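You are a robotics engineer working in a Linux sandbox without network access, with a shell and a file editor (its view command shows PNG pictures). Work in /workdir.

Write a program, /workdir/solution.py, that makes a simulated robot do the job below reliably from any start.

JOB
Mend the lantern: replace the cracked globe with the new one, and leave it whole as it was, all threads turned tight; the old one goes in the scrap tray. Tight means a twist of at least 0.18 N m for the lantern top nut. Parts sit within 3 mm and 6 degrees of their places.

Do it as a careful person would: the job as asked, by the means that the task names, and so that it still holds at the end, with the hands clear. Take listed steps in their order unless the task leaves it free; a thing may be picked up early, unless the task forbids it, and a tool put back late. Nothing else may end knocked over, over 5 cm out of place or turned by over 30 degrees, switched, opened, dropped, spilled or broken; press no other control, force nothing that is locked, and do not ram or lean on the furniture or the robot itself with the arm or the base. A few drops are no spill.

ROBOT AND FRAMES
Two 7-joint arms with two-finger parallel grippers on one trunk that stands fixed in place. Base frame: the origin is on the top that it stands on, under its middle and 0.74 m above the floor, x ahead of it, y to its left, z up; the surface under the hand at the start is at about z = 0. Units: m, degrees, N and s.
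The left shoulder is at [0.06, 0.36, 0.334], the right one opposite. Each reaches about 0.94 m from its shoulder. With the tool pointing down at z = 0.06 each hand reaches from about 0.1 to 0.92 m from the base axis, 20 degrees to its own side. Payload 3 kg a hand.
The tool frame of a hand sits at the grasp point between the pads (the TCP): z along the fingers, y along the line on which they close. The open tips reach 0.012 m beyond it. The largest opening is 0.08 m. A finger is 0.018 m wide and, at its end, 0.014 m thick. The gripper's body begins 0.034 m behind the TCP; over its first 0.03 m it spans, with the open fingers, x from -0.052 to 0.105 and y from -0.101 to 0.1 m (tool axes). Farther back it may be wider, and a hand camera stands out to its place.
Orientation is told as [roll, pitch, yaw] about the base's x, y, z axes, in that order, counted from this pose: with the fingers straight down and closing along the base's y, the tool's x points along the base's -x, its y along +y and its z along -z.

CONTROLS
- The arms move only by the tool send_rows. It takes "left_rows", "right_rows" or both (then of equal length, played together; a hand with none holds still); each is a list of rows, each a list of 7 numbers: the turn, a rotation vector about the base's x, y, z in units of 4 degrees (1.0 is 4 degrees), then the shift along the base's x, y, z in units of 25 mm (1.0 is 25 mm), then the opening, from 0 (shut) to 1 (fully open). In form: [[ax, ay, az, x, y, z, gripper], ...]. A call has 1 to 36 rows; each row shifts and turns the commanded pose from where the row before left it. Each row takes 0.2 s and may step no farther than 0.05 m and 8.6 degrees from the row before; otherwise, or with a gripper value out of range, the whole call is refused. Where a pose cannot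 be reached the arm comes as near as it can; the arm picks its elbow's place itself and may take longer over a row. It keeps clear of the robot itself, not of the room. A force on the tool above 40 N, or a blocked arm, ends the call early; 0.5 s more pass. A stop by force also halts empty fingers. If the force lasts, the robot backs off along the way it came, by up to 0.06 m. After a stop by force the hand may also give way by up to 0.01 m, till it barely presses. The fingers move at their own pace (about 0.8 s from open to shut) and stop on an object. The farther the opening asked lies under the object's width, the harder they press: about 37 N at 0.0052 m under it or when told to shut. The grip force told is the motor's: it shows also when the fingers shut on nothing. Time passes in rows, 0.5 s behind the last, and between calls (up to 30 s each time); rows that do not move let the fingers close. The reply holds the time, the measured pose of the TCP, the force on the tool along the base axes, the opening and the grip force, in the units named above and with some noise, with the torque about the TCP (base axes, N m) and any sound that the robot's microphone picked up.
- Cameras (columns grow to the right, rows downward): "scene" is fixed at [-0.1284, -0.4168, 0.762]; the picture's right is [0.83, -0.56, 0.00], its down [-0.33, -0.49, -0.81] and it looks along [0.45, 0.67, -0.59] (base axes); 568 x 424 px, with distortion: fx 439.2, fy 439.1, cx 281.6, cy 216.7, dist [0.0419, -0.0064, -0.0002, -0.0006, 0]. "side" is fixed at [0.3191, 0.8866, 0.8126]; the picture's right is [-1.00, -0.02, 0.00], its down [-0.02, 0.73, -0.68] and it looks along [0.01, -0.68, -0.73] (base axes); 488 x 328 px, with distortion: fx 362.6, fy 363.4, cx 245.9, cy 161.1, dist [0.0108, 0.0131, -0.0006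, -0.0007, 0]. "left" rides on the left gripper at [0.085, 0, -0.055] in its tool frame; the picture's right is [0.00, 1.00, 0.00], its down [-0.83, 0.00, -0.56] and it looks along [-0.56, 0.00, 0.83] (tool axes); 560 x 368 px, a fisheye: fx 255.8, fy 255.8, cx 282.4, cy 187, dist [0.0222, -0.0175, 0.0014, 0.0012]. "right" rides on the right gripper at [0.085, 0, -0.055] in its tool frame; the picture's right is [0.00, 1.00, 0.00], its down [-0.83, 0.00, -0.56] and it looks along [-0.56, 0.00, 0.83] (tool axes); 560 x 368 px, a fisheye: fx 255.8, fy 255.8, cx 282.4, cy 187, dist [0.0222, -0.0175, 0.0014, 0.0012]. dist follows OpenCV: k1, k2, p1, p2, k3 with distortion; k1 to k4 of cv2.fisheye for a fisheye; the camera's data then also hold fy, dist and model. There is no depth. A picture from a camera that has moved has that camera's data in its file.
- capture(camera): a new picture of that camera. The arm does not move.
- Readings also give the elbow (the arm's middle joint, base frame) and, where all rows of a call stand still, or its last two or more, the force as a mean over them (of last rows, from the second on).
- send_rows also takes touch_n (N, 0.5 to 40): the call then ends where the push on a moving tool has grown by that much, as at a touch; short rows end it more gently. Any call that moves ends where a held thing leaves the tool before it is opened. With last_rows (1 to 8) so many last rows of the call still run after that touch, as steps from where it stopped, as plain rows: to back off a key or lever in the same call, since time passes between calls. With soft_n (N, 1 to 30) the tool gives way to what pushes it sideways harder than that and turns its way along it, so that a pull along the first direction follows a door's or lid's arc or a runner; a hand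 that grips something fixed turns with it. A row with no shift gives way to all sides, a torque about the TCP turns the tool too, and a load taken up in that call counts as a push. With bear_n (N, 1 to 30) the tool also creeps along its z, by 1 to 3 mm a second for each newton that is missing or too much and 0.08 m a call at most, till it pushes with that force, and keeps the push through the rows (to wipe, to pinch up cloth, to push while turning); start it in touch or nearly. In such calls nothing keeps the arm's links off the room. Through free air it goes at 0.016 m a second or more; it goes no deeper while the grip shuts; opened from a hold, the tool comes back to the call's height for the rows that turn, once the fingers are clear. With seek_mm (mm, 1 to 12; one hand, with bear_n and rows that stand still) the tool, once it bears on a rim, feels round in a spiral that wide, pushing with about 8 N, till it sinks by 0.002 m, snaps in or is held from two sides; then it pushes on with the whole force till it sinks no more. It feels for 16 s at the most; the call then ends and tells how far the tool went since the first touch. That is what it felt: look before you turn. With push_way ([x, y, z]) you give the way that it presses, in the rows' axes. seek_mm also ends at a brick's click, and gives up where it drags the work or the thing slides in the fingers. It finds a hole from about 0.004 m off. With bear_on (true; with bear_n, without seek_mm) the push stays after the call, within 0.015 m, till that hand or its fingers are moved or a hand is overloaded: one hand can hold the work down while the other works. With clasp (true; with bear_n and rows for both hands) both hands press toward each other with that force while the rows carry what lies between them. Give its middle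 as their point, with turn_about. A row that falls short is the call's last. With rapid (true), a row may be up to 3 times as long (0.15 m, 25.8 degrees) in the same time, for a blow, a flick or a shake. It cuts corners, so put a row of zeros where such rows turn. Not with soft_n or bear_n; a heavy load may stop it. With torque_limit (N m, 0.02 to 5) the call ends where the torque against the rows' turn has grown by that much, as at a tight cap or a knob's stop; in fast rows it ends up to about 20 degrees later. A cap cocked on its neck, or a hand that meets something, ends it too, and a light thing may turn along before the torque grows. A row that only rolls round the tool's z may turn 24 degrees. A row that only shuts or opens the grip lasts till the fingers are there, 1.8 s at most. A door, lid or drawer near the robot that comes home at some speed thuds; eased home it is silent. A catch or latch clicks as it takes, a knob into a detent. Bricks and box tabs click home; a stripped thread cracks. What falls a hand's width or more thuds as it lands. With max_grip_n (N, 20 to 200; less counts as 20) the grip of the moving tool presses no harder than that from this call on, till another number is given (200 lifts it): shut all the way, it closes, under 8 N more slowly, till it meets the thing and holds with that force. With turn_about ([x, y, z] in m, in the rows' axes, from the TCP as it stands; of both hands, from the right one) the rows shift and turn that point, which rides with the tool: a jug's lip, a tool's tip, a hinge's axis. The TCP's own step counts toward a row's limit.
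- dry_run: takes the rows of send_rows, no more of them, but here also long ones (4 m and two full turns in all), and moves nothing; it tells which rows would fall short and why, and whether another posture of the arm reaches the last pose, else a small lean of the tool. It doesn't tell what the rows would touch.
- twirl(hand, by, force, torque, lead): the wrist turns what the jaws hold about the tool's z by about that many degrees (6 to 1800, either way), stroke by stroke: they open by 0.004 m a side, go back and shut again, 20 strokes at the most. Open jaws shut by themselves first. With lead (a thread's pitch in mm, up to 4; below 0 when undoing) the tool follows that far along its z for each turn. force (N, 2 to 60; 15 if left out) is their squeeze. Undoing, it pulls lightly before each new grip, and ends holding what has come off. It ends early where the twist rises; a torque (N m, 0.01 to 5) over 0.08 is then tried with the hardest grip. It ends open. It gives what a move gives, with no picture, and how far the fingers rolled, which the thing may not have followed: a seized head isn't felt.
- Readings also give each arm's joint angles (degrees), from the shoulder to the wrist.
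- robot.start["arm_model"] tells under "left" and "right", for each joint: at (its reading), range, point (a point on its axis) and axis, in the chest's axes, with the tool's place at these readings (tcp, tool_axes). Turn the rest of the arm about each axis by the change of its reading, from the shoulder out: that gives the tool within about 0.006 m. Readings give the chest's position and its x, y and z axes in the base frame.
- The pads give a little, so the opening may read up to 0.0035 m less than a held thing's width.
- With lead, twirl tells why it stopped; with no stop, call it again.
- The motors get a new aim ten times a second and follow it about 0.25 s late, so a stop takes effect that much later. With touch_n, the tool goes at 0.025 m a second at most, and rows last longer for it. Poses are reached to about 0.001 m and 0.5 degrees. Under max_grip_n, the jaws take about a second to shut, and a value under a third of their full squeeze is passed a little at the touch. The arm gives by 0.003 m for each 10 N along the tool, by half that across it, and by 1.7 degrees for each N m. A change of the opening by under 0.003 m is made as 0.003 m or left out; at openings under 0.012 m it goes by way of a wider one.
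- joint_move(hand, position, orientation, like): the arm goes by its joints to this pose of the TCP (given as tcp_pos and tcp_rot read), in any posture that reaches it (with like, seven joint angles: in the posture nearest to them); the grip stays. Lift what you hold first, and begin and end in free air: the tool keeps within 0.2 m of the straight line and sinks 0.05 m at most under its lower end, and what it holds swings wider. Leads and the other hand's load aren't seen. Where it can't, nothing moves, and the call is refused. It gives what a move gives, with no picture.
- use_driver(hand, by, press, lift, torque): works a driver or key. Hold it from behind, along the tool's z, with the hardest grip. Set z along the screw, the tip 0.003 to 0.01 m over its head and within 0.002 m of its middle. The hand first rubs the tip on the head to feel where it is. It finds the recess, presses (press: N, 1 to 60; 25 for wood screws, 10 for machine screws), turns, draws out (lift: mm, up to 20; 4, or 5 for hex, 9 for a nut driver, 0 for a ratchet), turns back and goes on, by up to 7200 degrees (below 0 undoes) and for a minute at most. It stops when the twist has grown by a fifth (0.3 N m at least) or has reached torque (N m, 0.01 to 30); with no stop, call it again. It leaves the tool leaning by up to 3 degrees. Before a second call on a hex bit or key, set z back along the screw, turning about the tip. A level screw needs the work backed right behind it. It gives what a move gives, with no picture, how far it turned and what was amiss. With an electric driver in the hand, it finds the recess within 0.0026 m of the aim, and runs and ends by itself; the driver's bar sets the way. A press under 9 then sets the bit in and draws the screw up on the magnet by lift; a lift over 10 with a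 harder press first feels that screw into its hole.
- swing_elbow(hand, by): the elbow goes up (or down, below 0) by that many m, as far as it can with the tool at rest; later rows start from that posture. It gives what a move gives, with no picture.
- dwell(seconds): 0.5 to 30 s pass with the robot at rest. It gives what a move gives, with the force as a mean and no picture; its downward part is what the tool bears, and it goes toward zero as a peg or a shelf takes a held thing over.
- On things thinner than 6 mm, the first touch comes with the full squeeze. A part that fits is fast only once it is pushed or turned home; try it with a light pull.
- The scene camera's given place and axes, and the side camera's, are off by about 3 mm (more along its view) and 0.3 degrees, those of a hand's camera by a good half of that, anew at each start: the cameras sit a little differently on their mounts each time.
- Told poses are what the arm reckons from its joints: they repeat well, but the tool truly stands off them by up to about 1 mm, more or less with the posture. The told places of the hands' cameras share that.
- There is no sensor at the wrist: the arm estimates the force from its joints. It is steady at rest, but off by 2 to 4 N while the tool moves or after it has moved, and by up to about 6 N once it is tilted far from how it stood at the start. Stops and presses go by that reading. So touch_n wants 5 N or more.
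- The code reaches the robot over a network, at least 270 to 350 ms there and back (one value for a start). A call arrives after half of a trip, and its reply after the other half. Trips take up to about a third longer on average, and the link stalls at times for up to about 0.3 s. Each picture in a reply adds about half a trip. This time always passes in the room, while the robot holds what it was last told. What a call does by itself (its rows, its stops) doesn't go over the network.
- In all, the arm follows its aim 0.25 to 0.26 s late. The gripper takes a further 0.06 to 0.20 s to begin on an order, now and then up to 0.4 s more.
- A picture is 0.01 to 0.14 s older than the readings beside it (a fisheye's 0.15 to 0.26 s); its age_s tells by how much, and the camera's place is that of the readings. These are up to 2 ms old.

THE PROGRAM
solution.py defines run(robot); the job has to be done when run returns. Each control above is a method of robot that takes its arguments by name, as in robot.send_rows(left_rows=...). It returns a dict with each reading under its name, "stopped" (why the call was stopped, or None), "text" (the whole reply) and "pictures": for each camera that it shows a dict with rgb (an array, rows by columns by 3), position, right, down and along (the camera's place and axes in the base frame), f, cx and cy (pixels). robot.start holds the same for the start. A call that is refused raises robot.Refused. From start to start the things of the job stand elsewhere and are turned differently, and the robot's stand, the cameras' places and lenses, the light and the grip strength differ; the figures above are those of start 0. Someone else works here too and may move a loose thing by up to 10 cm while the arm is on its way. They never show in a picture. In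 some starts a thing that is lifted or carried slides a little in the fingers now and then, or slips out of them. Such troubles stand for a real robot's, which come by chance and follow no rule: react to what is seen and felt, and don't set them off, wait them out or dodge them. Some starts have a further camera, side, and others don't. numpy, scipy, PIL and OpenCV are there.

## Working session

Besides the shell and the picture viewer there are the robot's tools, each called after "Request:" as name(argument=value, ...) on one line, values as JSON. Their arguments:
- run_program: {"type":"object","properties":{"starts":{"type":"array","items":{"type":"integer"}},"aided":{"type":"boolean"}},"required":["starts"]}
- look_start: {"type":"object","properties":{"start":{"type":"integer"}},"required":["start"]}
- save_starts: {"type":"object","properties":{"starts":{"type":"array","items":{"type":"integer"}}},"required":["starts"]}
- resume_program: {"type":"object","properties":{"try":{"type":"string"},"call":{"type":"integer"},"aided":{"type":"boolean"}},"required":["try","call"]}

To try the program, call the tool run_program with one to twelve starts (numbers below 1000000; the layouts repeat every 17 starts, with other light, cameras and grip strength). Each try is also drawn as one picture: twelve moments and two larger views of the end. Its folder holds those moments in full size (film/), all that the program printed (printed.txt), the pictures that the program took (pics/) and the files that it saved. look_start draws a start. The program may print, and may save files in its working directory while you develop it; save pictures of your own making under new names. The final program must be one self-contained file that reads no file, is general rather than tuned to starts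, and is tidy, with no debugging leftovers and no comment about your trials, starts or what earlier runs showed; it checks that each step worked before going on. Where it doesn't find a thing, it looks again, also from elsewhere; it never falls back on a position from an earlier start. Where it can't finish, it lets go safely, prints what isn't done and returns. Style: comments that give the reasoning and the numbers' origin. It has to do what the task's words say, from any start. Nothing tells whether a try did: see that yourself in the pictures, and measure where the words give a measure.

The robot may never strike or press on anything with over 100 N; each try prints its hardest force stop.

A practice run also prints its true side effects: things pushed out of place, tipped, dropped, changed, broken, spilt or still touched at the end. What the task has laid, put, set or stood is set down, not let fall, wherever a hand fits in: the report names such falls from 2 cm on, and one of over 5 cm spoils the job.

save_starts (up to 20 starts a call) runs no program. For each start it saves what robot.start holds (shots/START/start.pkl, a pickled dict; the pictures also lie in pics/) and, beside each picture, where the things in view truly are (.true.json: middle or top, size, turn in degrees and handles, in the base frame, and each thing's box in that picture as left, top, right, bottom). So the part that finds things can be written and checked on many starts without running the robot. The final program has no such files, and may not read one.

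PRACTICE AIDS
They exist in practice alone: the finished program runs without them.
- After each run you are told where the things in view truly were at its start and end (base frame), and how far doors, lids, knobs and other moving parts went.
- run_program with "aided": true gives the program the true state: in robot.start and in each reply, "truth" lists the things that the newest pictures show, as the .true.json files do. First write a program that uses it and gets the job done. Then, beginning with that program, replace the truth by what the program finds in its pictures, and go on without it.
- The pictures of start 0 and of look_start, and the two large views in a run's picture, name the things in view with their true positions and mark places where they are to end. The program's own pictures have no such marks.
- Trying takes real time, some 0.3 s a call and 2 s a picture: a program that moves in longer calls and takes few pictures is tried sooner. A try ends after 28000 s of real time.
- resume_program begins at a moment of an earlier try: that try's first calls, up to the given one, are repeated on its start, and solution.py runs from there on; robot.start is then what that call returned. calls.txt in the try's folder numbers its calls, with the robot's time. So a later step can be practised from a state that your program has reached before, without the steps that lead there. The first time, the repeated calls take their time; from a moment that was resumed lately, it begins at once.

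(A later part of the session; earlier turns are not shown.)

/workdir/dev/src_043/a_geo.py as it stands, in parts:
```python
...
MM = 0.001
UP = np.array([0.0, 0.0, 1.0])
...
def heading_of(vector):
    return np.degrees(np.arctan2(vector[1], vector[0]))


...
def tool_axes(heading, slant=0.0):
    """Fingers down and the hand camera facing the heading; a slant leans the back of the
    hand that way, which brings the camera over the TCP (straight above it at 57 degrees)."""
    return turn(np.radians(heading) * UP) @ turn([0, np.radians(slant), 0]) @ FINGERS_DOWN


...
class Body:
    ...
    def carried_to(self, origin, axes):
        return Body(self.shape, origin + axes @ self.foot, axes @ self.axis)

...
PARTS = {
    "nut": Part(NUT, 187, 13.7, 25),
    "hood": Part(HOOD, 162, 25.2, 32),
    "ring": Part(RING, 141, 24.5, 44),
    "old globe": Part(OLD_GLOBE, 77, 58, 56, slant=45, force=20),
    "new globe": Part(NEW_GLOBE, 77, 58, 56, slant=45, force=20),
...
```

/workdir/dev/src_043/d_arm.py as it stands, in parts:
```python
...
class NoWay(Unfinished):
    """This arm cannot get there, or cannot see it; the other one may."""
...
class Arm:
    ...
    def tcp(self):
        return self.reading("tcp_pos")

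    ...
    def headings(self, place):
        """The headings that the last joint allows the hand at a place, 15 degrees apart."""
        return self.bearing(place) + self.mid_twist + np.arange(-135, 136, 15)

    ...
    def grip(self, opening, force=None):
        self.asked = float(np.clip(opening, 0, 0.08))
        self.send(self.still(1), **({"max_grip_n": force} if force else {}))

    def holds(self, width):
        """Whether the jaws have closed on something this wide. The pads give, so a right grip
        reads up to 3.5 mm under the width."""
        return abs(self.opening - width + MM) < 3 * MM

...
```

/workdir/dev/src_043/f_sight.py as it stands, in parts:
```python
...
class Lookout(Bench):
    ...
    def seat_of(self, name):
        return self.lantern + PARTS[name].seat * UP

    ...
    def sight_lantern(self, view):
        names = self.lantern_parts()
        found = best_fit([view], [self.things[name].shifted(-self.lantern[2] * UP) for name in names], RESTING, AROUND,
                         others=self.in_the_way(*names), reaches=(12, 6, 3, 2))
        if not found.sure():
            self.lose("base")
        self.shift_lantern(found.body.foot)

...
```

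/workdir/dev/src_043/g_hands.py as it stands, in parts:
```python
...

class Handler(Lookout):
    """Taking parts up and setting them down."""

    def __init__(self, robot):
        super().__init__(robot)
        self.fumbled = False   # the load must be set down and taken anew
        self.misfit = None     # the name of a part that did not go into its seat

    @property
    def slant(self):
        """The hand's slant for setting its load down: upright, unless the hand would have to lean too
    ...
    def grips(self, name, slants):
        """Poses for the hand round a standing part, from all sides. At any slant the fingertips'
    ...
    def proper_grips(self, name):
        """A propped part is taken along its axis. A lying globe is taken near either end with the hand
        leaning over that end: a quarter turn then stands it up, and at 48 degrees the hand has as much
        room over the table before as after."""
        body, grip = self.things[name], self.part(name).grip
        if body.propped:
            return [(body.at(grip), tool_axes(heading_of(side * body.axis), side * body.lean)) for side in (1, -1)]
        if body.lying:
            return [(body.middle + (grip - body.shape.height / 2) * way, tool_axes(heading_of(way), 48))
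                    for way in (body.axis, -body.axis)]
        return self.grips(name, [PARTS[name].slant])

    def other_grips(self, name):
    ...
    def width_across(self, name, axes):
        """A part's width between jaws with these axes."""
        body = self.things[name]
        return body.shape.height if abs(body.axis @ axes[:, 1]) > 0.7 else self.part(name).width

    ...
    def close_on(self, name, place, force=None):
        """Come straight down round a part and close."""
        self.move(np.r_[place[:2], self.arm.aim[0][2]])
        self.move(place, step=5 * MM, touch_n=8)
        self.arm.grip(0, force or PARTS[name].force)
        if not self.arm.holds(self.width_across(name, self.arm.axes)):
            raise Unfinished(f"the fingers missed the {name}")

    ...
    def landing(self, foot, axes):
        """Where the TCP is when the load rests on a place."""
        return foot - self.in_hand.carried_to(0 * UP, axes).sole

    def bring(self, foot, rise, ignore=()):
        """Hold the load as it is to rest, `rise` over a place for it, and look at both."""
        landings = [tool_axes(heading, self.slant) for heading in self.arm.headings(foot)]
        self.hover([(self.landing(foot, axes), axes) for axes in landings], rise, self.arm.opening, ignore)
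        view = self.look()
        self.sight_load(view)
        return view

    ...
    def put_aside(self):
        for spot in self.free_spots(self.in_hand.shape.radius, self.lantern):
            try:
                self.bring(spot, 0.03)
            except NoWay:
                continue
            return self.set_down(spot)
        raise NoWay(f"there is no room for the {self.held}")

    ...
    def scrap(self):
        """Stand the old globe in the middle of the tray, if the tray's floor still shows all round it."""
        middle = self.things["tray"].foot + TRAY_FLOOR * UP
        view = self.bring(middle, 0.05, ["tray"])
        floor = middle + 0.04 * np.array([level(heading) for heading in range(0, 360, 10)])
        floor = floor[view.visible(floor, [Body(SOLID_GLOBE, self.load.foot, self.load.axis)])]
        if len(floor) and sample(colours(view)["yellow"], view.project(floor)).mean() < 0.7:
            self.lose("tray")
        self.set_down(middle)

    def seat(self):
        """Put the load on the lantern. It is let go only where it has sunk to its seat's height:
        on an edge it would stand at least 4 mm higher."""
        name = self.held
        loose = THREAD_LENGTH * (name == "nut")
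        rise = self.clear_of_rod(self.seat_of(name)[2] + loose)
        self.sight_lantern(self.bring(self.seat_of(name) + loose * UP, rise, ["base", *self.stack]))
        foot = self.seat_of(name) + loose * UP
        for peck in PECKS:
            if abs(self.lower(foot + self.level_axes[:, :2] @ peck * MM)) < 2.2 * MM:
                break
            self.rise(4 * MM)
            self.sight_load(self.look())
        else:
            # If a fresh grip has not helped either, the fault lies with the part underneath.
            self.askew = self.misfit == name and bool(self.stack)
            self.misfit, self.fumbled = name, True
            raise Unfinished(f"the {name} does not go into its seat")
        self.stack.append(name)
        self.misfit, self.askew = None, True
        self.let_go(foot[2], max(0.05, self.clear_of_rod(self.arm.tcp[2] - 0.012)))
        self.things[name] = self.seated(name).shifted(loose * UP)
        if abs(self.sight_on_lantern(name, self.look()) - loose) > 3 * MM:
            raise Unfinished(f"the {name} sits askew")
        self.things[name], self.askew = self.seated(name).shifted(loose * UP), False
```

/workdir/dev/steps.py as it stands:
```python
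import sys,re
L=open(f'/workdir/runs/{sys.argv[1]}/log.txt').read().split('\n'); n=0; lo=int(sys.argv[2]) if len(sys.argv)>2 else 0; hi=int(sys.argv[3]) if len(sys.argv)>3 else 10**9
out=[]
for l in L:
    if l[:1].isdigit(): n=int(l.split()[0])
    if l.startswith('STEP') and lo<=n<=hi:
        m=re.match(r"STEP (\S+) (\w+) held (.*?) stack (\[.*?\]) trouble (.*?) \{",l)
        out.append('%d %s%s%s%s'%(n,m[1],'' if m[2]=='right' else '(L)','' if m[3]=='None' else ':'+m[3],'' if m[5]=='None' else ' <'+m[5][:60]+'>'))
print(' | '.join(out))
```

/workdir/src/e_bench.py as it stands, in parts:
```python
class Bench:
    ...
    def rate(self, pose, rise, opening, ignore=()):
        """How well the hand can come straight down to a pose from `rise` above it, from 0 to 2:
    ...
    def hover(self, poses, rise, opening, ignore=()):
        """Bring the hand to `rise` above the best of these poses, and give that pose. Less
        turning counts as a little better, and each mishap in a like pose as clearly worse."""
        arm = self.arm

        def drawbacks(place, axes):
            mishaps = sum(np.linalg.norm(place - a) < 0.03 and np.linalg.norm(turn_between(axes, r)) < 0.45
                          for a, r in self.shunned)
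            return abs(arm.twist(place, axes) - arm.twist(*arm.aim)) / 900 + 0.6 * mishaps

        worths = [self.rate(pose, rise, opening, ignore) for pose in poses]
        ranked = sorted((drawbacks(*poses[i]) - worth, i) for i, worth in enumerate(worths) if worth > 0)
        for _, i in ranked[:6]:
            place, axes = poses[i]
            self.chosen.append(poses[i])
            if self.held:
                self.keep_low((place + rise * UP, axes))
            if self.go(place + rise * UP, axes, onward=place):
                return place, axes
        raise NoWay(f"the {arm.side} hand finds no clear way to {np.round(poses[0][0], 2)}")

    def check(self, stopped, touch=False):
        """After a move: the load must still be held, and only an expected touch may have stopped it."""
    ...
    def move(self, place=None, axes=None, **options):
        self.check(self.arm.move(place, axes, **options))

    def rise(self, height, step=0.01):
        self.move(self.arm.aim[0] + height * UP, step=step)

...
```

View /workdir/runs/044_start1032/film.png

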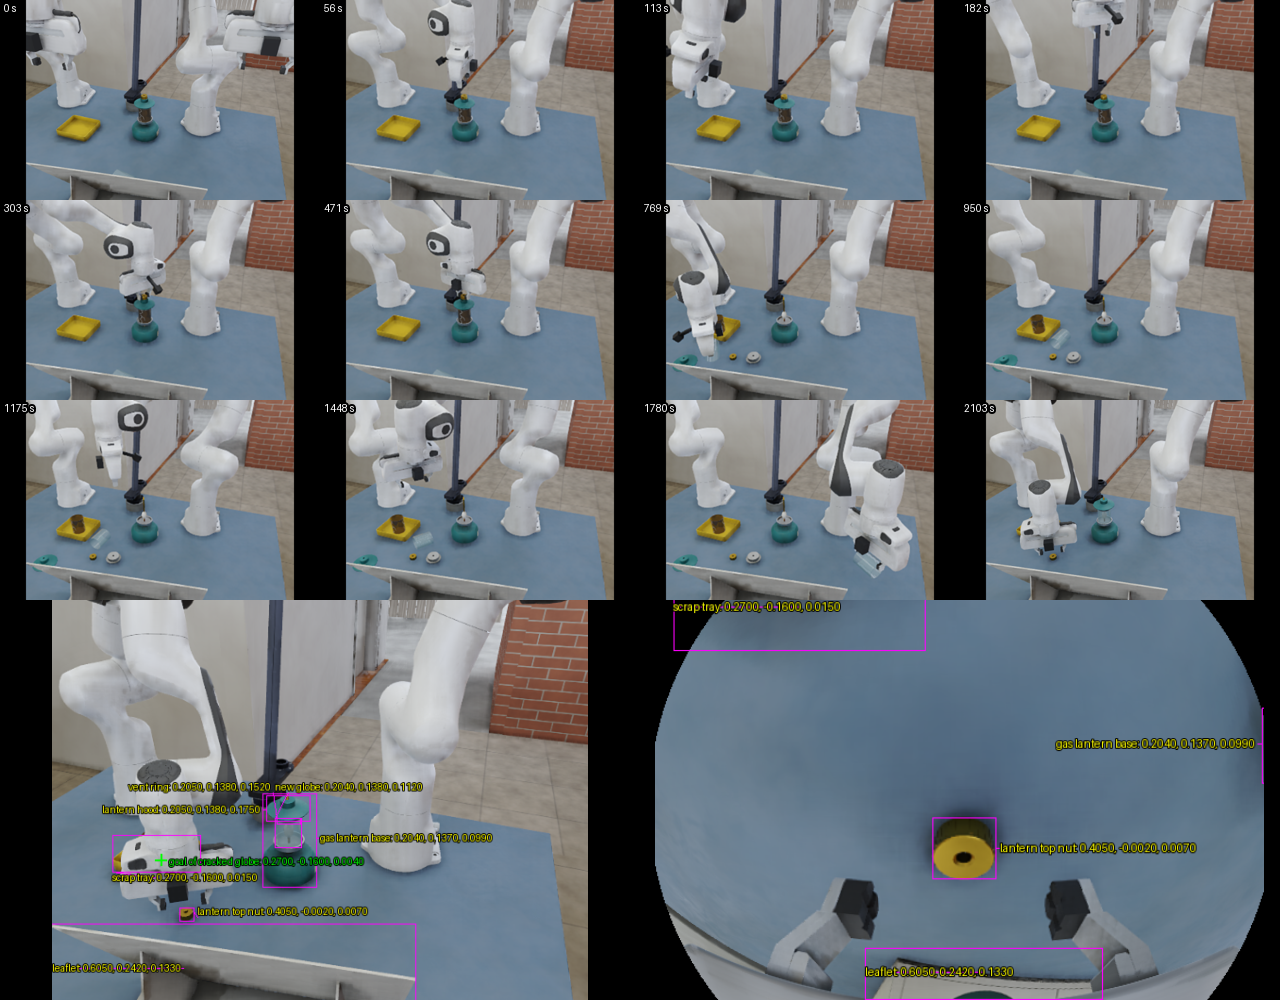

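```bash
cd /workdir; awk '/^13(6[9]|7[0-9]|8[0-9]|90) /' runs/044_start1032/log.txt | cut -c1-330; grep -n "LOWER" runs/044_start1032/log.txt | cut -c1-200; awk '/^(33[4-9]|34[0-9]|35[0-7]) /' runs/044_start1032/log.txt | cut -c1-230; for r in runs/03[467]_start2*; do s=${r##*start}; if [ $((s%17)) = 12 ]; then python3 dev/steps.py ${r#runs/}; fi; done
```

```text
1369 capture right {'base': (204, 137, 99, -138, 0), 'new': (204, 138, 112, -171, 0), 'ring': (205, 138, 152, -79, 0), 'hood': (205, 138, 175, -136, 0), 'nut': (405, -2, 7, -71, 0), 'cra': (275, -159, 39, -153, 0), 'tray': (270, -160, 15, -90, 0)}
1370 dry every row is in reach
1371 dry every row is in reach
1372 t2001.6 send_rows r 11  [0.4057, -0.002, 0.235] [-0.1, 0.1, 0.9] F [-1.5, 0.5, 0.9] Mz -0.1 w 0.0509 0.1 q [12, -1, 34, 135, 1, 46, 44] 
1373 dry every row is in reach
1374 t2003.8 send_rows r 5  [0.4049, -0.0017, 0.0621] [0.1, 0.3, 1.2] F [-0.2, -0.4, 1.0] Mz -0.16 w 0.0509 0.1 q [20, 24, 23, 136, -23, 23, 61] 
1375 capture right {'base': (204, 137, 99, -138, 0), 'new': (204, 138, 112, -171, 0), 'ring': (205, 138, 152, -79, 0), 'hood': (205, 138, 175, -136, 0), 'nut': (405, -2, 7, -71, 0), 'cra': (275, -159, 39, -153, 0), 'tray': (270, -160, 15, -90, 0)}
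1376 t2005.3 send_rows r 1  [0.405, -0.0019, 0.0623] [0.1, 0.2, 1.2] F [-0.2, -0.4, 0.8] Mz -0.16 w 0.0509 0.1 q [20, 24, 23, 136, -23, 23, 61] 
1377 t2008.7 send_rows r 11 {'touch_n': 8} [0.4055, -0.0014, 0.0134] [0.2, 0.3, 1.2] F [-1.5, 0.3, 2.2] Mz -0.13 w 0.0509 0.1 q [24, 32, 18, 134, -30, 18, 66] stopped in row 11 (right hand): the force on the tool changed by as much as was asked; the commanded pose now lies on the row's line, as far along as the tool got
1378 t2009.8 send_rows r 1  [0.4056, -0.0015, 0.0134] [0.2, 0.3, 1.2] F [-1.7, 0.4, 2.0] Mz -0.13 w 0.0509 0.1 q [24, 32, 18, 134, -30, 18, 66] 
1379 t2011.0 send_rows r 1  [0.4056, -0.0014, 0.0134] [0.2, 0.3, 1.2] F [-0.5, 0.5, 1.5] Mz -0.12 w 0.0669 0.0 q [24, 32, 18, 134, -30, 18, 66] 
1380 t2012.5 send_rows r 3  [0.4056, -0.0019, 0.0431] [0.2, 0.2, 1.2] F [-1.1, 0.0, 0.1] Mz -0.08 w 0.0669 0.1 q [21, 27, 21, 135, -26, 21, 64] 
1381 dry every row is in reach
1382 t2014.4 send_rows r 1  [0.4061, -0.0018, 0.0625] [0.1, 0.2, 1.2] F [0.0, 0.0, 0.4] Mz -0.26 w 0.0509 0.1 q [19, 24, 24, 136, -24, 24, 62] 
1383 dry every row is in reach
1384 t2018.0 send_rows r 12  [0.4049, -0.0016, 0.0628] [-0.4, -0.2, 91.2] F [0.1, 0.3, -0.1] Mz -0.1 w 0.0509 0.0 q [2, 29, 39, 135, -42, 28, -16] 
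1385 t2019.6 swing_elbow r 0 {'by': 0.2} [0.405, -0.002, 0.0625] [0.0, -0.2, 91.0] F [-0.3, 0.3, 0.6] Mz -0.27 w 0.0509 0.0 q [24, 23, 20, 137, -20, 22, -31] right hand out of reach, approached as far as the arm can: row 1
1386 dry every row is in reach
1387 t2021.0 send_rows r 1  [0.4063, -0.0016, 0.0625] [-0.1, -0.2, 91.0] F [0.1, 0.4, 0.7] Mz -0.26 w 0.0509 0.0 q [24, 23, 20, 136, -20, 23, -31] 
1388 capture right {'base': (204, 137, 99, -138, 0), 'new': (204, 138, 112, -171, 0), 'ring': (205, 138, 152, -79, 0), 'hood': (205, 138, 175, -136, 0), 'nut': (405, -2, 7, -71, 0), 'cra': (275, -159, 39, -153, 0), 'tray': (270, -160, 15, -90, 0)}
1389 t2022.6 send_rows r 1  [0.4062, -0.0016, 0.0625] [-0.1, -0.2, 91.0] F [0.1, 0.4, 0.7] Mz -0.27 w 0.0509 0.0 q [24, 23, 20, 136, -20, 23, -30] 
1390 t2026.0 send_rows r 11 {'touch_n': 8} [0.4063, -0.0017, 0.0134] [-0.1, -0.2, 91.0] F [0.6, 0.7, 2.5] Mz -0.14 w 0.0509 0.1 q [28, 31, 14, 134, -25, 17, -27] stopped in row 11 (right hand): the force on the tool changed by as much as was asked; the commanded pose now lies on the row's line, as far along as the tool got
432:LOWER nut 0.8 in_hand [-0.18  0.17 12.6 ]
468:LOWER hood -1.4 in_hand [ 1.51  0.64 25.8 ]
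498:LOWER ring -1.5 in_hand [ 0.19 -1.06 25.04]
535:LOWER old globe -1.6 in_hand [-41.08   0.29  39.95]
595:LOWER new globe -1.3 in_hand [  0.43 -35.19  24.92]
654:LOWER new globe -1.5 in_hand [  3.23 -35.55  26.15]
720:LOWER new globe -2.8 in_hand [ -0.71 -36.23  27.12]
1011:LOWER new globe -1.1 in_hand [  0.95 -36.33  25.51]
1067:LOWER new globe -0.8 in_hand [45.03 -0.13 31.39]
1126:LOWER new globe -1.0 in_hand [44.6   0.52 31.27]
1184:LOWER new globe -1.0 in_hand [11.08 -0.13 13.69]
1254:LOWER new globe -5.3 in_hand [ -4.05 -36.95  30.77]
1307:LOWER new globe -0.2 in_hand [ -0.26 -34.61  26.05]
1357:LOWER new globe -1.2 in_hand [  0.3  -34.38  26.28]
1417:LOWER new globe -0.8 in_hand [52.5  -0.28 18.51]
1475:LOWER new globe -0.4 in_hand [45.47  0.21 30.88]
1545:LOWER new globe -0.4 in_hand [ -0.04 -35.71  26.63]
1580:LOWER new globe -0.5 in_hand [40.38  0.25 44.37]
1616:LOWER new globe 0.2 in_hand [-40.94  -0.43  40.87]
1648:LOWER ring -0.3 in_hand [-0.15 -0.64 24.82]
1686:LOWER ring -0.3 in_hand [-0.63 -1.28 24.64]
1723:LOWER hood -0.7 in_hand [ 1.27 -1.22 25.59]
334 t576.9 send_rows r 1  [0.2058, 0.1385, 0.2443] [0.0, 0.0, -15.0] F [-1.1, 0.3, 1.5] Mz 0.16 w 0.0422 0.1 q [31, 2, 43, 131, -2, 48, 90] 
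335 t579.6 send_rows r 9 {'touch_n': 8} [0.2062, 0.138, 0.2032] [0.0, 0.0, -15.0] F [-0.3, -0.7, 1.3] Mz 0.18 w 0.0422 0.0 q [32, 8, 42, 132, -7, 42, 94] 
336 t581.5 send_rows r 1 {'max_grip_n': 200} [0.2061, 0.1374, 0.2028] [0.0, 0.0, -15.0] F [-1.0, -3.3, 1.3] Mz 0.18 w 0.0243 37.5 q [32, 7, 42, 132, -7, 42, 94] 
337 t583.2 send_rows r 4  [0.206, 0.1377, 0.2087] [0.0, 0.0, -15.0] F [-0.2, -0.4, -1.2] Mz 0.01 w 0.0243 36.4 q [32, 7, 42, 132, -6, 43, 93] 
338 capture right {'base': (204, 137, 99, -138, 0), 'new': (486, 175, 28, -11, 90), 'ring': (205, 138, 152, -140, 0), 'hood': (205, 138, 175, -138, 0), 'nut': (204, 138, 205, -87, 0), 'cra': (205, 138, 112, -138, 0), 'tray': (270,
339 capture right {'base': (204, 137, 99, -138, 0), 'new': (486, 175, 28, -11, 90), 'ring': (205, 138, 152, -140, 0), 'hood': (205, 138, 175, -138, 0), 'nut': (204, 138, 205, -87, 0), 'cra': (205, 138, 112, -138, 0), 'tray': (270,
340 t586.2 send_rows r 5  [0.2057, 0.1378, 0.239] [0.0, 0.0, -15.0] F [1.0, 0.2, -0.5] Mz -0.25 w 0.0243 37.0 q [31, 3, 43, 131, -2, 47, 90] 
341 dry every row is in reach
342 dry every row is in reach
343 t588.9 send_rows r 5  [0.3374, 0.0461, 0.2388] [0.0, -0.1, -15.1] F [-3.2, 0.0, 0.2] Mz -0.01 w 0.0243 36.8 q [22, -3, 33, 136, 2, 46, 69] 
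344 dry every row is in reach
345 t598.0 send_rows r 6 {'touch_n': 12} [0.3367, 0.0461, 0.0428] [0.1, 0.2, -15.0] F [0.2, -0.9, 0.2] Mz 0.02 w 0.0243 37.0 q [30, 27, 22, 136, -28, 21, 90] 
346 dry every row is in reach
347 dry every row is in reach
348 t600.1 send_rows r 3  [0.4068, -0.0022, 0.0425] [-0.1, -0.1, 0.7] F [-1.3, -0.2, -0.5] Mz -0.03 w 0.0243 37.0 q [18, 28, 24, 135, -30, 22, 67] 
349 t601.5 swing_elbow r 0 {'by': 0.2} [0.4066, -0.0013, 0.0428] [-0.1, -0.2, 1.1] F [0.5, -0.1, -1.2] Mz -0.21 w 0.0243 37.1 q [28, 26, 15, 136, -20, 20, 59] right hand out of reach, approached as far as the arm can: row 1
350 dry every row is in reach
351 t603.0 send_rows r 1  [0.4062, -0.0026, 0.0425] [0.1, 0.2, 0.7] F [0.4, 0.6, -0.1] Mz 0.02 w 0.0243 36.6 q [28, 26, 15, 136, -19, 20, 59] 
352 capture right {'base': (204, 137, 99, -138, 0), 'new': (486, 175, 28, -11, 90), 'ring': (205, 138, 152, -140, 0), 'hood': (205, 138, 175, -138, 0), 'nut': (405, -3, 38, -71, 0), 'cra': (205, 138, 112, -138, 0), 'tray': (270, -
353 t604.6 send_rows r 1  [0.4051, -0.0027, 0.0425] [0.1, 0.2, 0.8] F [1.2, 1.1, -0.2] Mz 0.01 w 0.0243 37.2 q [28, 26, 15, 136, -19, 20, 59] 
354 t609.0 send_rows r 18 {'touch_n': 6} [0.4058, -0.0022, 0.0134] [0.1, 0.2, 0.8] F [0.1, -0.5, 1.5] Mz -0.1 w 0.0243 37.0 q [30, 30, 12, 134, -21, 17, 60] stopped in row 18 (right hand): the force on the tool changed by as much 
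355 t610.5 send_rows r 1  [0.4057, -0.0022, 0.0135] [0.2, 0.2, 0.8] F [0.4, -0.3, 1.3] Mz -0.06 w 0.0494 0.2 q [30, 30, 12, 134, -21, 17, 60] 
356 t612.3 send_rows r 5  [0.4053, -0.0032, 0.0636] [0.1, 0.1, 0.8] F [-0.3, -0.1, -1.4] Mz -0.11 w 0.0494 0.0 q [27, 22, 17, 137, -17, 22, 57] 
357 capture right {'base': (204, 137, 99, -138, 0), 'new': (486, 175, 28, -11, 90), 'ring': (205, 138, 152, -140, 0), 'hood': (205, 138, 175, -138, 0), 'nut': (405, -2, 7, -71, 0), 'cra': (205, 138, 112, -138, 0), 'tray': (270, -1
0 survey(L) | 25 calibrate | 66 find_new_globe | 89 take_nut_off | 303 put_aside:nut | 314 pick | 325 put_aside:hood | 336 pick | 347 put_aside:ring | 359 pick | 372 scrap:old globe | 383 pick | 412 put_aside:new globe | 425 pick | 437 put_aside:new globe | 449 pick | 460 seat:new globe | 472 pick | 485 seat:ring | 497 pick | 508 seat:hood | 519 pick | 530 seat:nut | 541 tighten | 846 inspect | 860 None
0 survey(L) | 24 calibrate | 65 find_new_globe | 85 take_nut_off | 329 put_aside:nut | 340 pick | 351 put_aside:hood | 369 pick | 380 put_aside:ring | 391 pick | 404 scrap:old globe | 419 pick | 452 back_off <Unfinished('the new globe slipped out of the fingers')> | 455 search | 474 pick | 504 put_aside:new globe | 516 pick | 529 put_aside:new globe | 542 pick | 553 seat:new globe | 571 pick | 584 seat:ring | 596 pick | 607 seat:hood | 624 pick | 635 seat:nut | 649 tighten | 1023 inspect | 1037 None
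```

```bash
cd /workdir; cat src/b_vision.py; cat dev/use.py
```

```text
class Mount:
    """How far a camera sits off its told place: a shift and a turn in its own axes."""

    def __init__(self):
        self.error = np.zeros(6)
        self.known = False


class View:
    """A picture with its camera; for a hand camera also the hand's (place, axes, opening)."""

    def __init__(self, picture, mount=None, hand=None):
        self.rgb = np.asarray(picture["rgb"], np.float32)
        self.told_place = np.array(picture["position"], float)
        told = np.column_stack([picture[k] for k in ("right", "down", "along")])
        self.told_axes = Rotation.from_matrix(told).as_matrix()
        self.focal = np.array([picture["f"], picture.get("fy", picture["f"])], float)
        self.centre = np.array([picture["cx"], picture["cy"]], float)
        self.dist = np.r_[np.array(picture.get("dist", ()), float), np.zeros(5)]
        self.fisheye = picture.get("model") == "fisheye"
        self.mount, self.hand = mount or Mount(), hand
        self.colours = self.slopes = None

    def pose(self, nudge=0.0):
        error = self.mount.error + nudge
        return self.told_place + self.told_axes @ error[:3], self.told_axes @ turn(error[3:])

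    def project(self, points, nudge=0.0):
        """Pixels of points in the base frame; far off the picture for those behind the camera."""
        place, axes = self.pose(nudge)
        x, y, z = np.moveaxis((points - place) @ axes, -1, 0)
        k = self.dist
        if self.fisheye:
            r = np.maximum(np.hypot(x, y), 1e-9)
            angle = np.minimum(np.arctan2(r, z), 1.5)
            a = angle * angle
            scale = angle * (1 + a * (k[0] + a * (k[1] + a * (k[2] + a * k[3])))) / r
            u, v = x * scale, y * scale
        else:
            z = np.maximum(z, 0.5 * np.hypot(x, y) + 1e-6)
            x, y = x / z, y / z
            a = x * x + y * y
            scale = 1 + a * (k[0] + a * (k[1] + a * k[4]))
            u = x * scale + 2 * k[2] * x * y + k[3] * (a + 2 * x * x)
            v = y * scale + k[2] * (a + 2 * y * y) + 2 * k[3] * x * y
        return np.stack([u, v], -1) * self.focal + self.centre

    def shows(self, pixels, border=3):
        """Which pixels lie in the picture (a fisheye's is black beyond 62 degrees)."""
        rows, columns = self.rgb.shape[:2]
        u, v = pixels[..., 0], pixels[..., 1]
        inside = (u > border) & (u < columns - 1 - border) & (v > border) & (v < rows - 1 - border)
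        if self.fisheye:
            inside &= np.linalg.norm(pixels - self.centre, axis=-1) < 0.5 * columns - 8 - border
        return inside

    def behind_hand(self, points):
        """Which points the hand itself hides or holds between its pads."""
        if self.hand is None:
            return np.zeros(points.shape[:-1], bool)
        tcp, axes, opening = self.hand
        eye = (self.pose()[0] - tcp) @ axes
        way = (points - tcp) @ axes - eye
        way = np.where(np.abs(way) < 1e-9, 1e-9, way)
        half = opening / 2
        boxes = [((-24 * MM, -0.11, -0.1), (24 * MM, 0.11, -32 * MM))]
        for side in (-1, 1):   # pad and shank of each finger, 1.5 mm too large all round
            boxes.append(((-10.5 * MM, side * (half - 1.5 * MM), -7 * MM),
                          (10.5 * MM, side * (half + 17 * MM), 13.5 * MM)))
            boxes.append(((-12 * MM, side * (half + 6 * MM), -34 * MM),
                          (12 * MM, side * (half + 30 * MM), -2 * MM)))
        hidden = np.zeros(points.shape[:-1], bool)
        for corners in boxes:
            a, b = ((np.array(corner) - eye) / way for corner in corners)
            enter, leave = np.minimum(a, b).max(-1), np.maximum(a, b).min(-1)
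            hidden |= (enter < leave) & (enter < 1) & (leave > 0)
        return hidden

    def visible(self, points, bodies=()):
        """Which points are in the picture and hidden neither by the hand nor by these bodies."""
        seen = self.shows(self.project(points)) & ~self.behind_hand(points)
        way = self.pose()[0] - points
        steps = (0.7 + 150 * np.linspace(0, 1, 60) ** 2) * MM
        sight = points[:, None] + steps[:, None] * way[:, None]
        for body in bodies:
            if not body.shape.clear:
                r, z = body.cylindrical(sight)
                seen &= ~((r < body.shape.radius_at(z) - 0.15 * MM) & (r > body.shape.bore)).any(1)
        return seen


def sample(image, pixels, how=cv2.INTER_LINEAR):
    """The image's values at an array of pixels."""
    flat = pixels.reshape(-1, 2).astype(np.float32)
    count = len(flat)
    flat = np.concatenate([flat, np.zeros((1000 - count % 1000, 2), np.float32)]).reshape(-1, 1000, 2)
    values = cv2.remap(image, flat, None, how, borderMode=cv2.BORDER_REPLICATE)
    return values.reshape((-1,) + image.shape[2:])[:count].reshape(pixels.shape[:-1] + image.shape[2:])


def outline_points(view, body, bodies=(), spacing=3.0):
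    """Points on the body's visible edges, about `spacing` pixels apart: their places, the
    edges' directions, and for pale lines their width in pixels (0 for plain edges)."""
    shape, axes = body.shape, axes_along(body.axis)
    eye = (view.pose()[0] - body.foot) @ axes
    per_metre = view.focal[0] / np.linalg.norm(eye - [0, 0, shape.height / 2])
    points, ways, widths = [], [], []
    circles = [(r, z, 0.0) for r, z in shape.rims] + [(r, z, 2.4 * MM * per_metre) for r, z in shape.lines]
    for r, z, width in circles:
        a = np.linspace(0, 2 * np.pi, int(np.clip(2 * np.pi * r * per_metre / spacing, 12, 120)), False)
        points.append(np.column_stack([r * np.cos(a), r * np.sin(a), np.full_like(a, z)]))
        ways.append(np.column_stack([-np.sin(a), np.cos(a), 0 * a]))
        widths.append(np.full_like(a, width))
    aside = np.hypot(eye[0], eye[1])
    for r, low, high in shape.walls:
        if aside > 1.5 * r:
            length = (high - low) * per_metre * aside / np.linalg.norm(eye - [0, 0, high])
            z = np.linspace(low, high, int(np.clip(length / spacing, 2, 40)))
            for a in np.arctan2(eye[1], eye[0]) + np.arccos(r / aside) * np.array([-1, 1]):
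                points.append(np.column_stack([0 * z + r * np.cos(a), 0 * z + r * np.sin(a), z]))
                ways.append(np.tile(UP, (len(z), 1)))
                widths.append(0 * z)
    points = body.foot + np.concatenate(points) @ axes.T
    seen = view.visible(points, [body, *bodies])
    return points[seen], (np.concatenate(ways) @ axes.T)[seen], np.concatenate(widths)[seen]


def in_picture(view, points, ways):
    """The pixels of points on an edge, and the edge's directions in the picture."""
    pixels = view.project(points)
    along = view.project(points + 0.1 * MM * ways) - pixels
    return pixels, along / np.maximum(np.linalg.norm(along, axis=1, keepdims=True), 1e-9)


def find_edges(view, points, ways, widths, reach):
    """Search across each expected edge, `reach` pixels to either side.

    Gives the pixels found, the directions searched in, and the contrast there (grey levels).
    """
    pixels, along = in_picture(view, points, ways)
    across = along[:, ::-1] * [-1, 1]
    step = 0.5
    offsets = np.arange(-reach - 6, reach + 6.1, step)
    line = pixels[:, None] + offsets[:, None] * across[:, None]
    profile = sum(sample(view.rgb, line + s * along[:, None], cv2.INTER_CUBIC) for s in (-1, 0, 1)) / 3
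    # Both filters are scaled so that a sharp step or line gives about its own contrast.
    response = 4 * np.linalg.norm(ndimage.gaussian_filter1d(profile, 0.7 / step, 1, order=1), axis=2)
    for width in np.unique(widths[widths > 0]):
        sigma = max(0.9, 0.45 * width) / step
        ridge = -ndimage.gaussian_filter1d(profile[widths == width] @ [0.5, 0.4, 0.1], sigma, 1, order=2)
        response[widths == width] = 3 * sigma ** 2 * np.maximum(ridge, 0)
    peaks = np.zeros_like(response)
    inner = response[:, 1:-1]
    peaks[:, 1:-1] = inner * ((inner >= response[:, :-2]) & (inner > response[:, 2:]))
    # A near edge is preferred to a stronger one farther off.
    worth = np.sqrt(peaks) * np.exp(-(offsets / reach) ** 2) * (np.abs(offsets) <= reach)
    best = np.clip(worth.argmax(1), 1, len(offsets) - 2)
    index = np.arange(len(points))
    before, top, after = (response[index, best + i] for i in (-1, 0, 1))
    between = np.clip(0.5 * (before - after) / np.minimum(before - 2 * top + after, -1e-6), -0.5, 0.5)
    found = pixels + (offsets[best] + step * between)[:, None] * across
    return found, across, top * (worth[index, best] > 0)


class Fit:
    """What a fit gave: the bodies, the share of their visible edges found in place, how many
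    edge points there were, and the pose's standard deviations."""

    def __init__(self, bodies, share, count, spread):
        self.bodies, self.body = bodies, bodies[0]
        self.share, self.count, self.spread = share, count, spread

    @property
    def weight(self):
        """The evidence for it: among clutter a wrong fit finds some 40 % of its edges by chance."""
        return (self.share - 0.4) * np.sqrt(self.count) * (self.count > 30)

    def sure(self, share=0.55):
        return self.share > share and self.count > 30


def fit(views, bodies, slack, frame=np.eye(3), others=(), reaches=(8, 4, 2.5, 2), mount=None):
    """Move the bodies, as one, until their edges lie on those in the views.

    slack: how far they may shift along (m) and turn about (radians) the frame's axes, as
    standard deviations. With a mount given, the camera's error is solved for as well.
    """
    # The task gives the mount's error as about 1.6 mm (more along the view) and 0.17 degrees.
    camera_slack = [2 * MM, 2 * MM, 3 * MM, 0.004, 0.004, 0.004] if mount else [0] * 6
    slack = np.r_[slack, camera_slack].astype(float)
    free = np.flatnonzero(slack > 0)
    pivot = bodies[0].middle
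    total = np.r_[np.zeros(6), mount.error if mount else np.zeros(6)]

    def moved(points, change):
        return pivot + frame @ change[:3] + (points - pivot) @ turn(frame @ change[3:6]).T

    for reach in reaches:
        edges = []
        for view in views:
            parts = [outline_points(view, body, [*bodies, *others]) for body in bodies]
            points, ways, widths = (np.concatenate(x) for x in zip(*parts))
            if len(points):
                edges.append((view, points, *find_edges(view, points, ways, widths, reach)))
        if not edges:
            return Fit(bodies, 0.0, 0, slack)

        def misses(change):
            return np.concatenate([((view.project(moved(points, change), change[6:]) - found) * across).sum(1)
                                   for view, points, found, across, _ in edges])

        contrast = np.concatenate([edge[4] for edge in edges])
        trust = np.clip((contrast - 3) / 9, 0, 1)   # grain alone gives some 3 grey levels
        change = np.zeros(12)
        miss = misses(change)
        slopes = np.column_stack([(misses(1e-5 * np.eye(12)[i]) - miss) / 1e-5 for i in free])
        for scale in reach * np.array([0.8, 0.5, 0.35, 0.25, 0.25]):
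            # Neighbouring points err alike, so each counts as good to 0.7 px only.
            weight = trust / (1 + ((miss + slopes @ change[free]) / scale) ** 2) ** 2 / 0.7 ** 2
            normal = slopes.T @ (weight[:, None] * slopes) + np.diag(slack[free] ** -2.0)
            change[free] = -np.linalg.solve(normal, slopes.T @ (weight * miss) + total[free] / slack[free] ** 2)
        miss = miss + slopes @ change[free]
        bodies = [Body(b.shape, moved(b.foot, change), turn(frame @ change[3:6]) @ b.axis) for b in bodies]
        pivot = bodies[0].middle
        total += change
        if mount:
            mount.error = total[6:].copy()
    spread = np.zeros(12)
    spread[free] = np.sqrt(np.diag(np.linalg.inv(normal)))
    return Fit(bodies, np.mean((np.abs(miss) < 0.8) & (contrast > 6)), len(miss), spread)


def best_fit(views, bodies, slack, shifts, **options):
    """An edge can settle on its neighbour's, so the fit is begun from several places, until
    one finds 70 % of the edges (a right fit finds 60 to 95 %, a wrong one under 40 %)."""
    best = None
    for shift in shifts:
        found = fit(views, [body.shifted(shift) for body in bodies], slack, **options)
        if best is None or found.share > best.share:
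            best = found
        if best.share > 0.7:
            break
    return best


def scan(views, body, others=()):
    """Slide a body over the table, up to 36 mm each way, to where most of its outline lies on edges
    that run the right way. Gives that share and the body there, as a start for a fit."""
    steps = np.arange(-12, 13) * 3 * MM
    shifts = np.stack(np.meshgrid(steps, steps, [0.0]), -1).reshape(-1, 3)
    votes = [np.zeros((len(shifts), 20))]   # so that a handful of points cannot win
    for view in views:
        if view.slopes is None:
            u, v = (ndimage.gaussian_filter(view.rgb, (0.8, 0.8, 0), order=o) for o in ((0, 1, 0), (1, 0, 0)))
            view.slopes = cv2.GaussianBlur(np.dstack([(u * u - v * v).sum(2), (2 * u * v).sum(2)]), (0, 0), 1.0)
        points, ways, _ = outline_points(view, body, others, spacing=5.0)
        if len(points):
            x, y = in_picture(view, points, ways)[1].T
            slopes = sample(view.slopes, view.project(points + shifts[:, None]))
            across = slopes[..., 0] * (y * y - x * x) - slopes[..., 1] * 2 * x * y
            votes.append(np.sqrt(np.clip(across / 16, 0, 1)))   # full marks at 4 grey levels per pixel
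    shares = np.hstack(votes).mean(1)
    return shares.max(), body.shifted(shifts[shares.argmax()])
import glob,pickle,os
_src=''.join(open(f).read()+'\n\n' for f in sorted(glob.glob('/workdir/src/[a-y]_*.py')))
exec(compile(_src,'src','exec'),globals())
np.set_printoptions(precision=2,suppress=True,linewidth=200)
def rpy2R(rpy): return Rotation.from_euler('xyz',rpy,degrees=True).as_matrix()@FINGERS_DOWN
def ldv(f,mount=None,h='right'):
    d=pickle.load(open(f,'rb')); s=d['state']
    hand=(np.array(s[h+'_tcp_pos']),rpy2R(s[h+'_tcp_rot']),s[h+'_grip_width']) if h+'_tcp_pos' in s else None
    v=View(d['pic'],mount,hand); v.truth=d['truth']; return v
def overlay(v,bodies,others=(),sc=3,pad=12,reach=2,size=None):
    px=[];fo=[]
    for b in bodies:
        p,w,k=outline_points(v,b,[*bodies,*others])
        if len(p): px.append(v.project(p)); f,a,c=find_edges(v,p,w,k,reach); fo.append((np.linalg.norm(f-px[-1],axis=1)<0.8)&(c>6))
    if not px: return cv2.resize(v.rgb[:,:,::-1].astype(np.uint8),(size or 400,size or 400))
    px=np.concatenate(px); ok=np.concatenate(fo); lo=np.maximum(px.min(0)-pad,0).astype(int); hi=(px.max(0)+pad).astype(int)
    im=v.rgb[lo[1]:hi[1],lo[0]:hi[0],::-1].astype(np.uint8)
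    if size: sc=size/max(im.shape[:2])
    im=cv2.resize(im,None,fx=sc,fy=sc,interpolation=cv2.INTER_CUBIC)
    for p,o in zip(px,ok): cv2.circle(im,tuple(np.round(((p-lo+0.5)*sc-0.5)*16).astype(int)),20,(0,255,0) if o else (0,0,255),-1,cv2.LINE_AA,4)
    return im
def tile(ims,cols,out='/workdir/dev/a.png'):
    H=max(i.shape[0] for i in ims); W=max(i.shape[1] for i in ims)
    ims=[cv2.copyMakeBorder(i,0,H-i.shape[0],0,W-i.shape[1],0) for i in ims]
    while len(ims)%cols: ims.append(ims[0]*0)
    cv2.imwrite(out,np.vstack([np.hstack(ims[i:i+cols]) for i in range(0,len(ims),cols)]))
class FakeRobot:
    def __init__(s,start): s.start=start
def replay(run,start,upto=10**9,side='right'):
    """A Job with the room carved from a run's pictures."""
    st=pickle.load(open(f'/workdir/shots/{start%17}/start.pkl','rb')); j=Job(FakeRobot(st))
    for p in st['pictures'].values():
        if p.get('model')!='fisheye': j.room.carve(View(p))
    for f in sorted(glob.glob(f'/workdir/runs/{run}/v*.pkl')):
        if int(f[-8:-4])>upto: break
        d=pickle.load(open(f,'rb')); s=d['state']; h=min(('left','right'),key=lambda h:np.linalg.norm(np.array(s[h+'_tcp_pos'])-d['pic']['position']))
        j.room.carve(ldv(f,None,h)); j.arm.readings.update(s)
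    j.arm.aim=j.arm.pose
    for n,k,sh in(('base','gas lantern base',BASE),('new globe','new globe',NEW_GLOBE),('tray','scrap tray',TRAY)):
        t=d['truth'][k]; j.things[n]=Body(sh,np.array(t['centre'])*[1,1,0]); j.room.forget(j.things[n].foot,sh.radius+0.025)
    return j
def show_room(j):
    j.room.gap(np.zeros((1,3))); H=((j.room.gaps<0)*j.room.points[...,2]).max(2)
    return cv2.resize(cv2.applyColorMap((H/0.28*255).astype(np.uint8)[::-1,::-1],cv2.COLORMAP_JET),None,fx=5,fy=5,interpolation=0)
```

```bash
cd /workdir; python3 - <<'EOF'
import re
p='src/g_hands.py'; s=open(p).read()
s=s.replace('''class Handler(Lookout):
    """Taking parts up and setting them down."""
''','''def lying_grips(globe):
    """A lying globe is taken near either end with the hand leaning over that end: a quarter turn then
    stands it up, and at 48 degrees the hand has as much room over the table before as after."""
    off = PARTS["new globe"].grip - globe.shape.height / 2
    return [(globe.middle + off * way, tool_axes(heading_of(way), 48)) for way in (globe.axis, -globe.axis)]


class Handler(Lookout):
    """Taking parts up and setting them down."""
''')
s=s.replace('''        """A propped part is taken along its axis. A lying globe is taken near either end with the hand
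        leaning over that end: a quarter turn then stands it up, and at 48 degrees the hand has as much
        room over the table before as after."""
''','''        """The grips from which a part can go on to its place. A propped part is taken along its axis."""
''')
s=s.replace('''        if body.lying:
            return [(body.middle + (grip - body.shape.height / 2) * way, tool_axes(heading_of(way), 48))
                    for way in (body.axis, -body.axis)]
        return self.grips(name, [PARTS[name].slant])
''','''        return lying_grips(body) if body.lying else self.grips(name, [PARTS[name].slant])
''')
s=s.replace('''        """Come straight down round a part and close."""
        self.move(np.r_[place[:2], self.arm.aim[0][2]])
        self.move(place, step=5 * MM, touch_n=8)
        self.arm.grip(0, force or PARTS[name].force)
        if not self.arm.holds(self.width_across(name, self.arm.axes)):
''','''        """Come straight down round a part and close. Heights may come out 3 mm too low, so near the end
        the fingertips may meet what lies under it; on top of the part they would stop 6 mm early or more."""
        arm = self.arm
        self.move(np.r_[place[:2], arm.aim[0][2]])
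        stopped = arm.move(place, step=5 * MM, touch_n=8)
        self.check(stopped, touch=arm.tcp[2] < place[2] + 4 * MM)
        if stopped:
            self.rise(MM)
        arm.grip(0, force or PARTS[name].force)
        if not arm.holds(self.width_across(name, arm.axes)):
''')
s=s.replace('''    def bring(self, foot, rise, ignore=()):
        """Hold the load as it is to rest, `rise` over a place for it, and look at both."""
        landings = [tool_axes(heading, self.slant) for heading in self.arm.headings(foot)]
        self.hover([(self.landing(foot, axes), axes) for axes in landings], rise, self.arm.opening, ignore)
''','''    def landings(self, foot):
        """Poses for the hand, from all sides, with the load resting on a place."""
        turned = [tool_axes(heading, self.slant) for heading in self.arm.headings(foot)]
        return [(self.landing(foot, axes), axes) for axes in turned]

    def leaves_handy(self, landing):
        """Whether the load can be taken properly after this landing; a lying globe's heading decides that."""
        body = self.in_hand.carried_to(*landing)
        return not body.lying or self.wrong_arm or any(self.rate(grip, 0.05, 0.08) > 1 for grip in lying_grips(body))

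    def bring(self, landings, rise, ignore=()):
        """Hold the load `rise` over the best of these landings, and look at it and its place."""
        self.hover(landings, rise, self.arm.opening, ignore)
''')
s=s.replace('''            try:
                self.bring(spot, 0.03)
            except NoWay:
''','''            try:
                self.bring(list(filter(self.leaves_handy, self.landings(spot))), 0.03)
            except NoWay:
''')
s=s.replace('view = self.bring(middle, 0.05, ["tray"])','view = self.bring(self.landings(middle), 0.05, ["tray"])')
s=s.replace('''        self.sight_lantern(self.bring(self.seat_of(name) + loose * UP, rise, ["base", *self.stack]))''',
'''        self.sight_lantern(self.bring(self.landings(self.seat_of(name) + loose * UP), rise, ["base", *self.stack]))''')
open(p,'w').write(s)
p='src/e_bench.py'; s=open(p).read()
s=s.replace('''        raise NoWay(f"the {arm.side} hand finds no clear way to {np.round(poses[0][0], 2)}")''','''        raise NoWay(f"the {arm.side} hand finds no clear way to the {self.held and 'place for the ' + self.held or 'part'}")''') if False else s
open(p,'w').write(s)
EOF
grep -n "poses\[0\]\[0\]" src/*.py; cat dev/lint.py; cat dev/proxy.py dev/trace.py | head -120
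```

```text
src/e_bench.py:149:        raise NoWay(f"the {arm.side} hand finds no clear way to {np.round(poses[0][0], 2)}")
# attribute and name check of the sources
exec(open('/workdir/dev/use.py').read())
import ast,builtins,re
j=Job(FakeRobot(pickle.load(open('/workdir/shots/0/start.pkl','rb'))))
tree=ast.parse(_src); used=set()
for c in tree.body:
    for n in ast.walk(c):
        if isinstance(n,ast.Attribute):
            used.add(n.attr); base=ast.unparse(n.value)
            if base in('arm','self.arm','self.other') and n.attr not in dir(j.arm): print('arm lacks',n.attr,n.lineno)
            if base=='self' and isinstance(c,ast.ClassDef) and issubclass(globals()[c.name],Bench) and n.attr not in dir(j): print('job lacks',n.attr,n.lineno)
        if isinstance(n,ast.Name) and isinstance(n.ctx,ast.Load): used.add(n.id)
stored={n.id for n in ast.walk(tree) if isinstance(n,ast.Name) and isinstance(n.ctx,ast.Store)}|{a.arg for a in ast.walk(tree) if isinstance(a,ast.arg)}|{n.name for n in ast.walk(tree) if isinstance(n,(ast.FunctionDef,ast.ClassDef,ast.ExceptHandler))}
for n in ast.walk(tree):
    if isinstance(n,ast.Name) and n.id not in stored and n.id not in dir(builtins) and n.id not in('cv2','np','ndimage','Rotation'): print('undefined',n.id,n.lineno)
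    if isinstance(n,ast.FunctionDef) and n.name not in used and not n.name.startswith('__') and n.name!='run': print('unused',n.name)
for n in tree.body:
    if isinstance(n,ast.Assign) and isinstance(n.targets[0],ast.Name) and n.targets[0].id not in used: print('unused',n.targets[0].id)
for i,l in enumerate(_src.split('\n')):
    if len(l)>120: print('long',len(l),l.strip()[:60])
# ---- development only: records calls, pictures and truth ----
import pickle as _pk, time as _time
class Proxy:
    def __init__(s,r):
        s._r=r; s.start=r.start; s.Refused=r.Refused; s.truth={}; s.n=0; s.last=dict(r.start); s.f=open('log.txt','w'); s.tag=''; s._note(r.start); s.fresh={}
    def _note(s,rep):
        s.last.update({k:v for k,v in rep.items() if k.startswith(('left_','right_')) or k=='t'})
        s.fresh={th['name']:th for th in (rep.get('truth') or []) if 'centre' in th}
        s.truth.update(s.fresh)
    def log(s,*a): print(*a,file=s.f,flush=True)
    def __getattr__(s,name):
        def f(**k):
            s.n+=1
            try: rep=getattr(s._r,name)(**k)
            except Exception as e: s.log(s.n,name,'EXC',repr(e)); raise
            s._note(rep); l=s.last
            h=k.get('hand') or k.get('camera') or ('left' if 'left_rows' in k else 'right')
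            opts={a:b for a,b in k.items() if not a.endswith('_rows') and a not in('hand','like','position','orientation')}
            extra=' | '.join(x for x in rep['text'].split('\n') if not x.startswith(('left_','right_','chest','t:')) and 'joints allow' not in x and 'stops so far' not in x)
            if name=='capture':
                _pk.dump(dict(pic=rep['pictures'][h],state={a:b for a,b in l.items() if a not in('pictures','arm_model','truth')},truth=dict(s.truth),fresh=s.fresh),open(f'v{s.n:04d}.pkl','wb'))
                s.log(s.n,'capture',h,{n.split()[-1] if 'globe' not in n else n[:3]:(*[round(x*1e3) for x in t['centre']],int(t['yaw']),t['tilt']) for n,t in s.fresh.items() if n not in('leaflet','potted parsley')})
            elif name=='dry_run': s.log(s.n,'dry',extra[:200])
            else: s.log(s.n,f"t{l['t']}",name,h[0],len(k.get(h+'_rows',[])),opts or '',l[h+'_tcp_pos'],l[h+'_tcp_rot'],'F',l[h+'_force'],'Mz',l[h+'_moment'][2],'w',l[h+'_grip_width'],l[h+'_grip_force'],'q',[round(x) for x in l[h+'_joint angles']],extra[:260])
            return rep
        return f
np.set_printoptions(precision=2,suppress=True,linewidth=200)
_fit=fit; _R=[None]
def fit(views,bodies,slack,*a,**k):
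    f=_fit(views,bodies,slack,*a,**k); nm={id(v):n for n,v in globals().items() if isinstance(v,Shape)}
    if _R[0]: _R[0].log('   fit',[nm.get(id(b.shape)) for b in bodies],'dof',int(np.count_nonzero(slack)),'share %.2f'%f.share,f.count,'at',f.body.foot*1e3,'d',(f.body.foot-bodies[0].foot)*1e3,'tilt',np.degrees(f.body.axis[:2]),'sd',f.spread[:3]*1e3)
    if _R[0]: _F.append(dict(views=[getattr(v,'n',None) for v in views],shapes=[nm.get(id(b.shape)) for b in f.bodies],poses=[(b.foot,b.axis) for b in f.bodies],slack=list(slack),share=f.share,mount=views[0].mount.error.copy(),others=[(nm.get(id(b.shape)),b.foot,b.axis) for b in k.get('others',())]))
    return f
_F=[]
_look=Arm.look
def _lk(s):
    v=_look(s); v.n=_R[0].n; return v
Arm.look=_lk
import traceback as _tb
def traced(robot,body):
    r=Proxy(robot); _R[0]=r
    try: body(r)
    except Exception as e: r.log(_tb.format_exc()); print('EXC',repr(e)[:300])
    _pk.dump(_F,open('fits.pkl','wb'))
```

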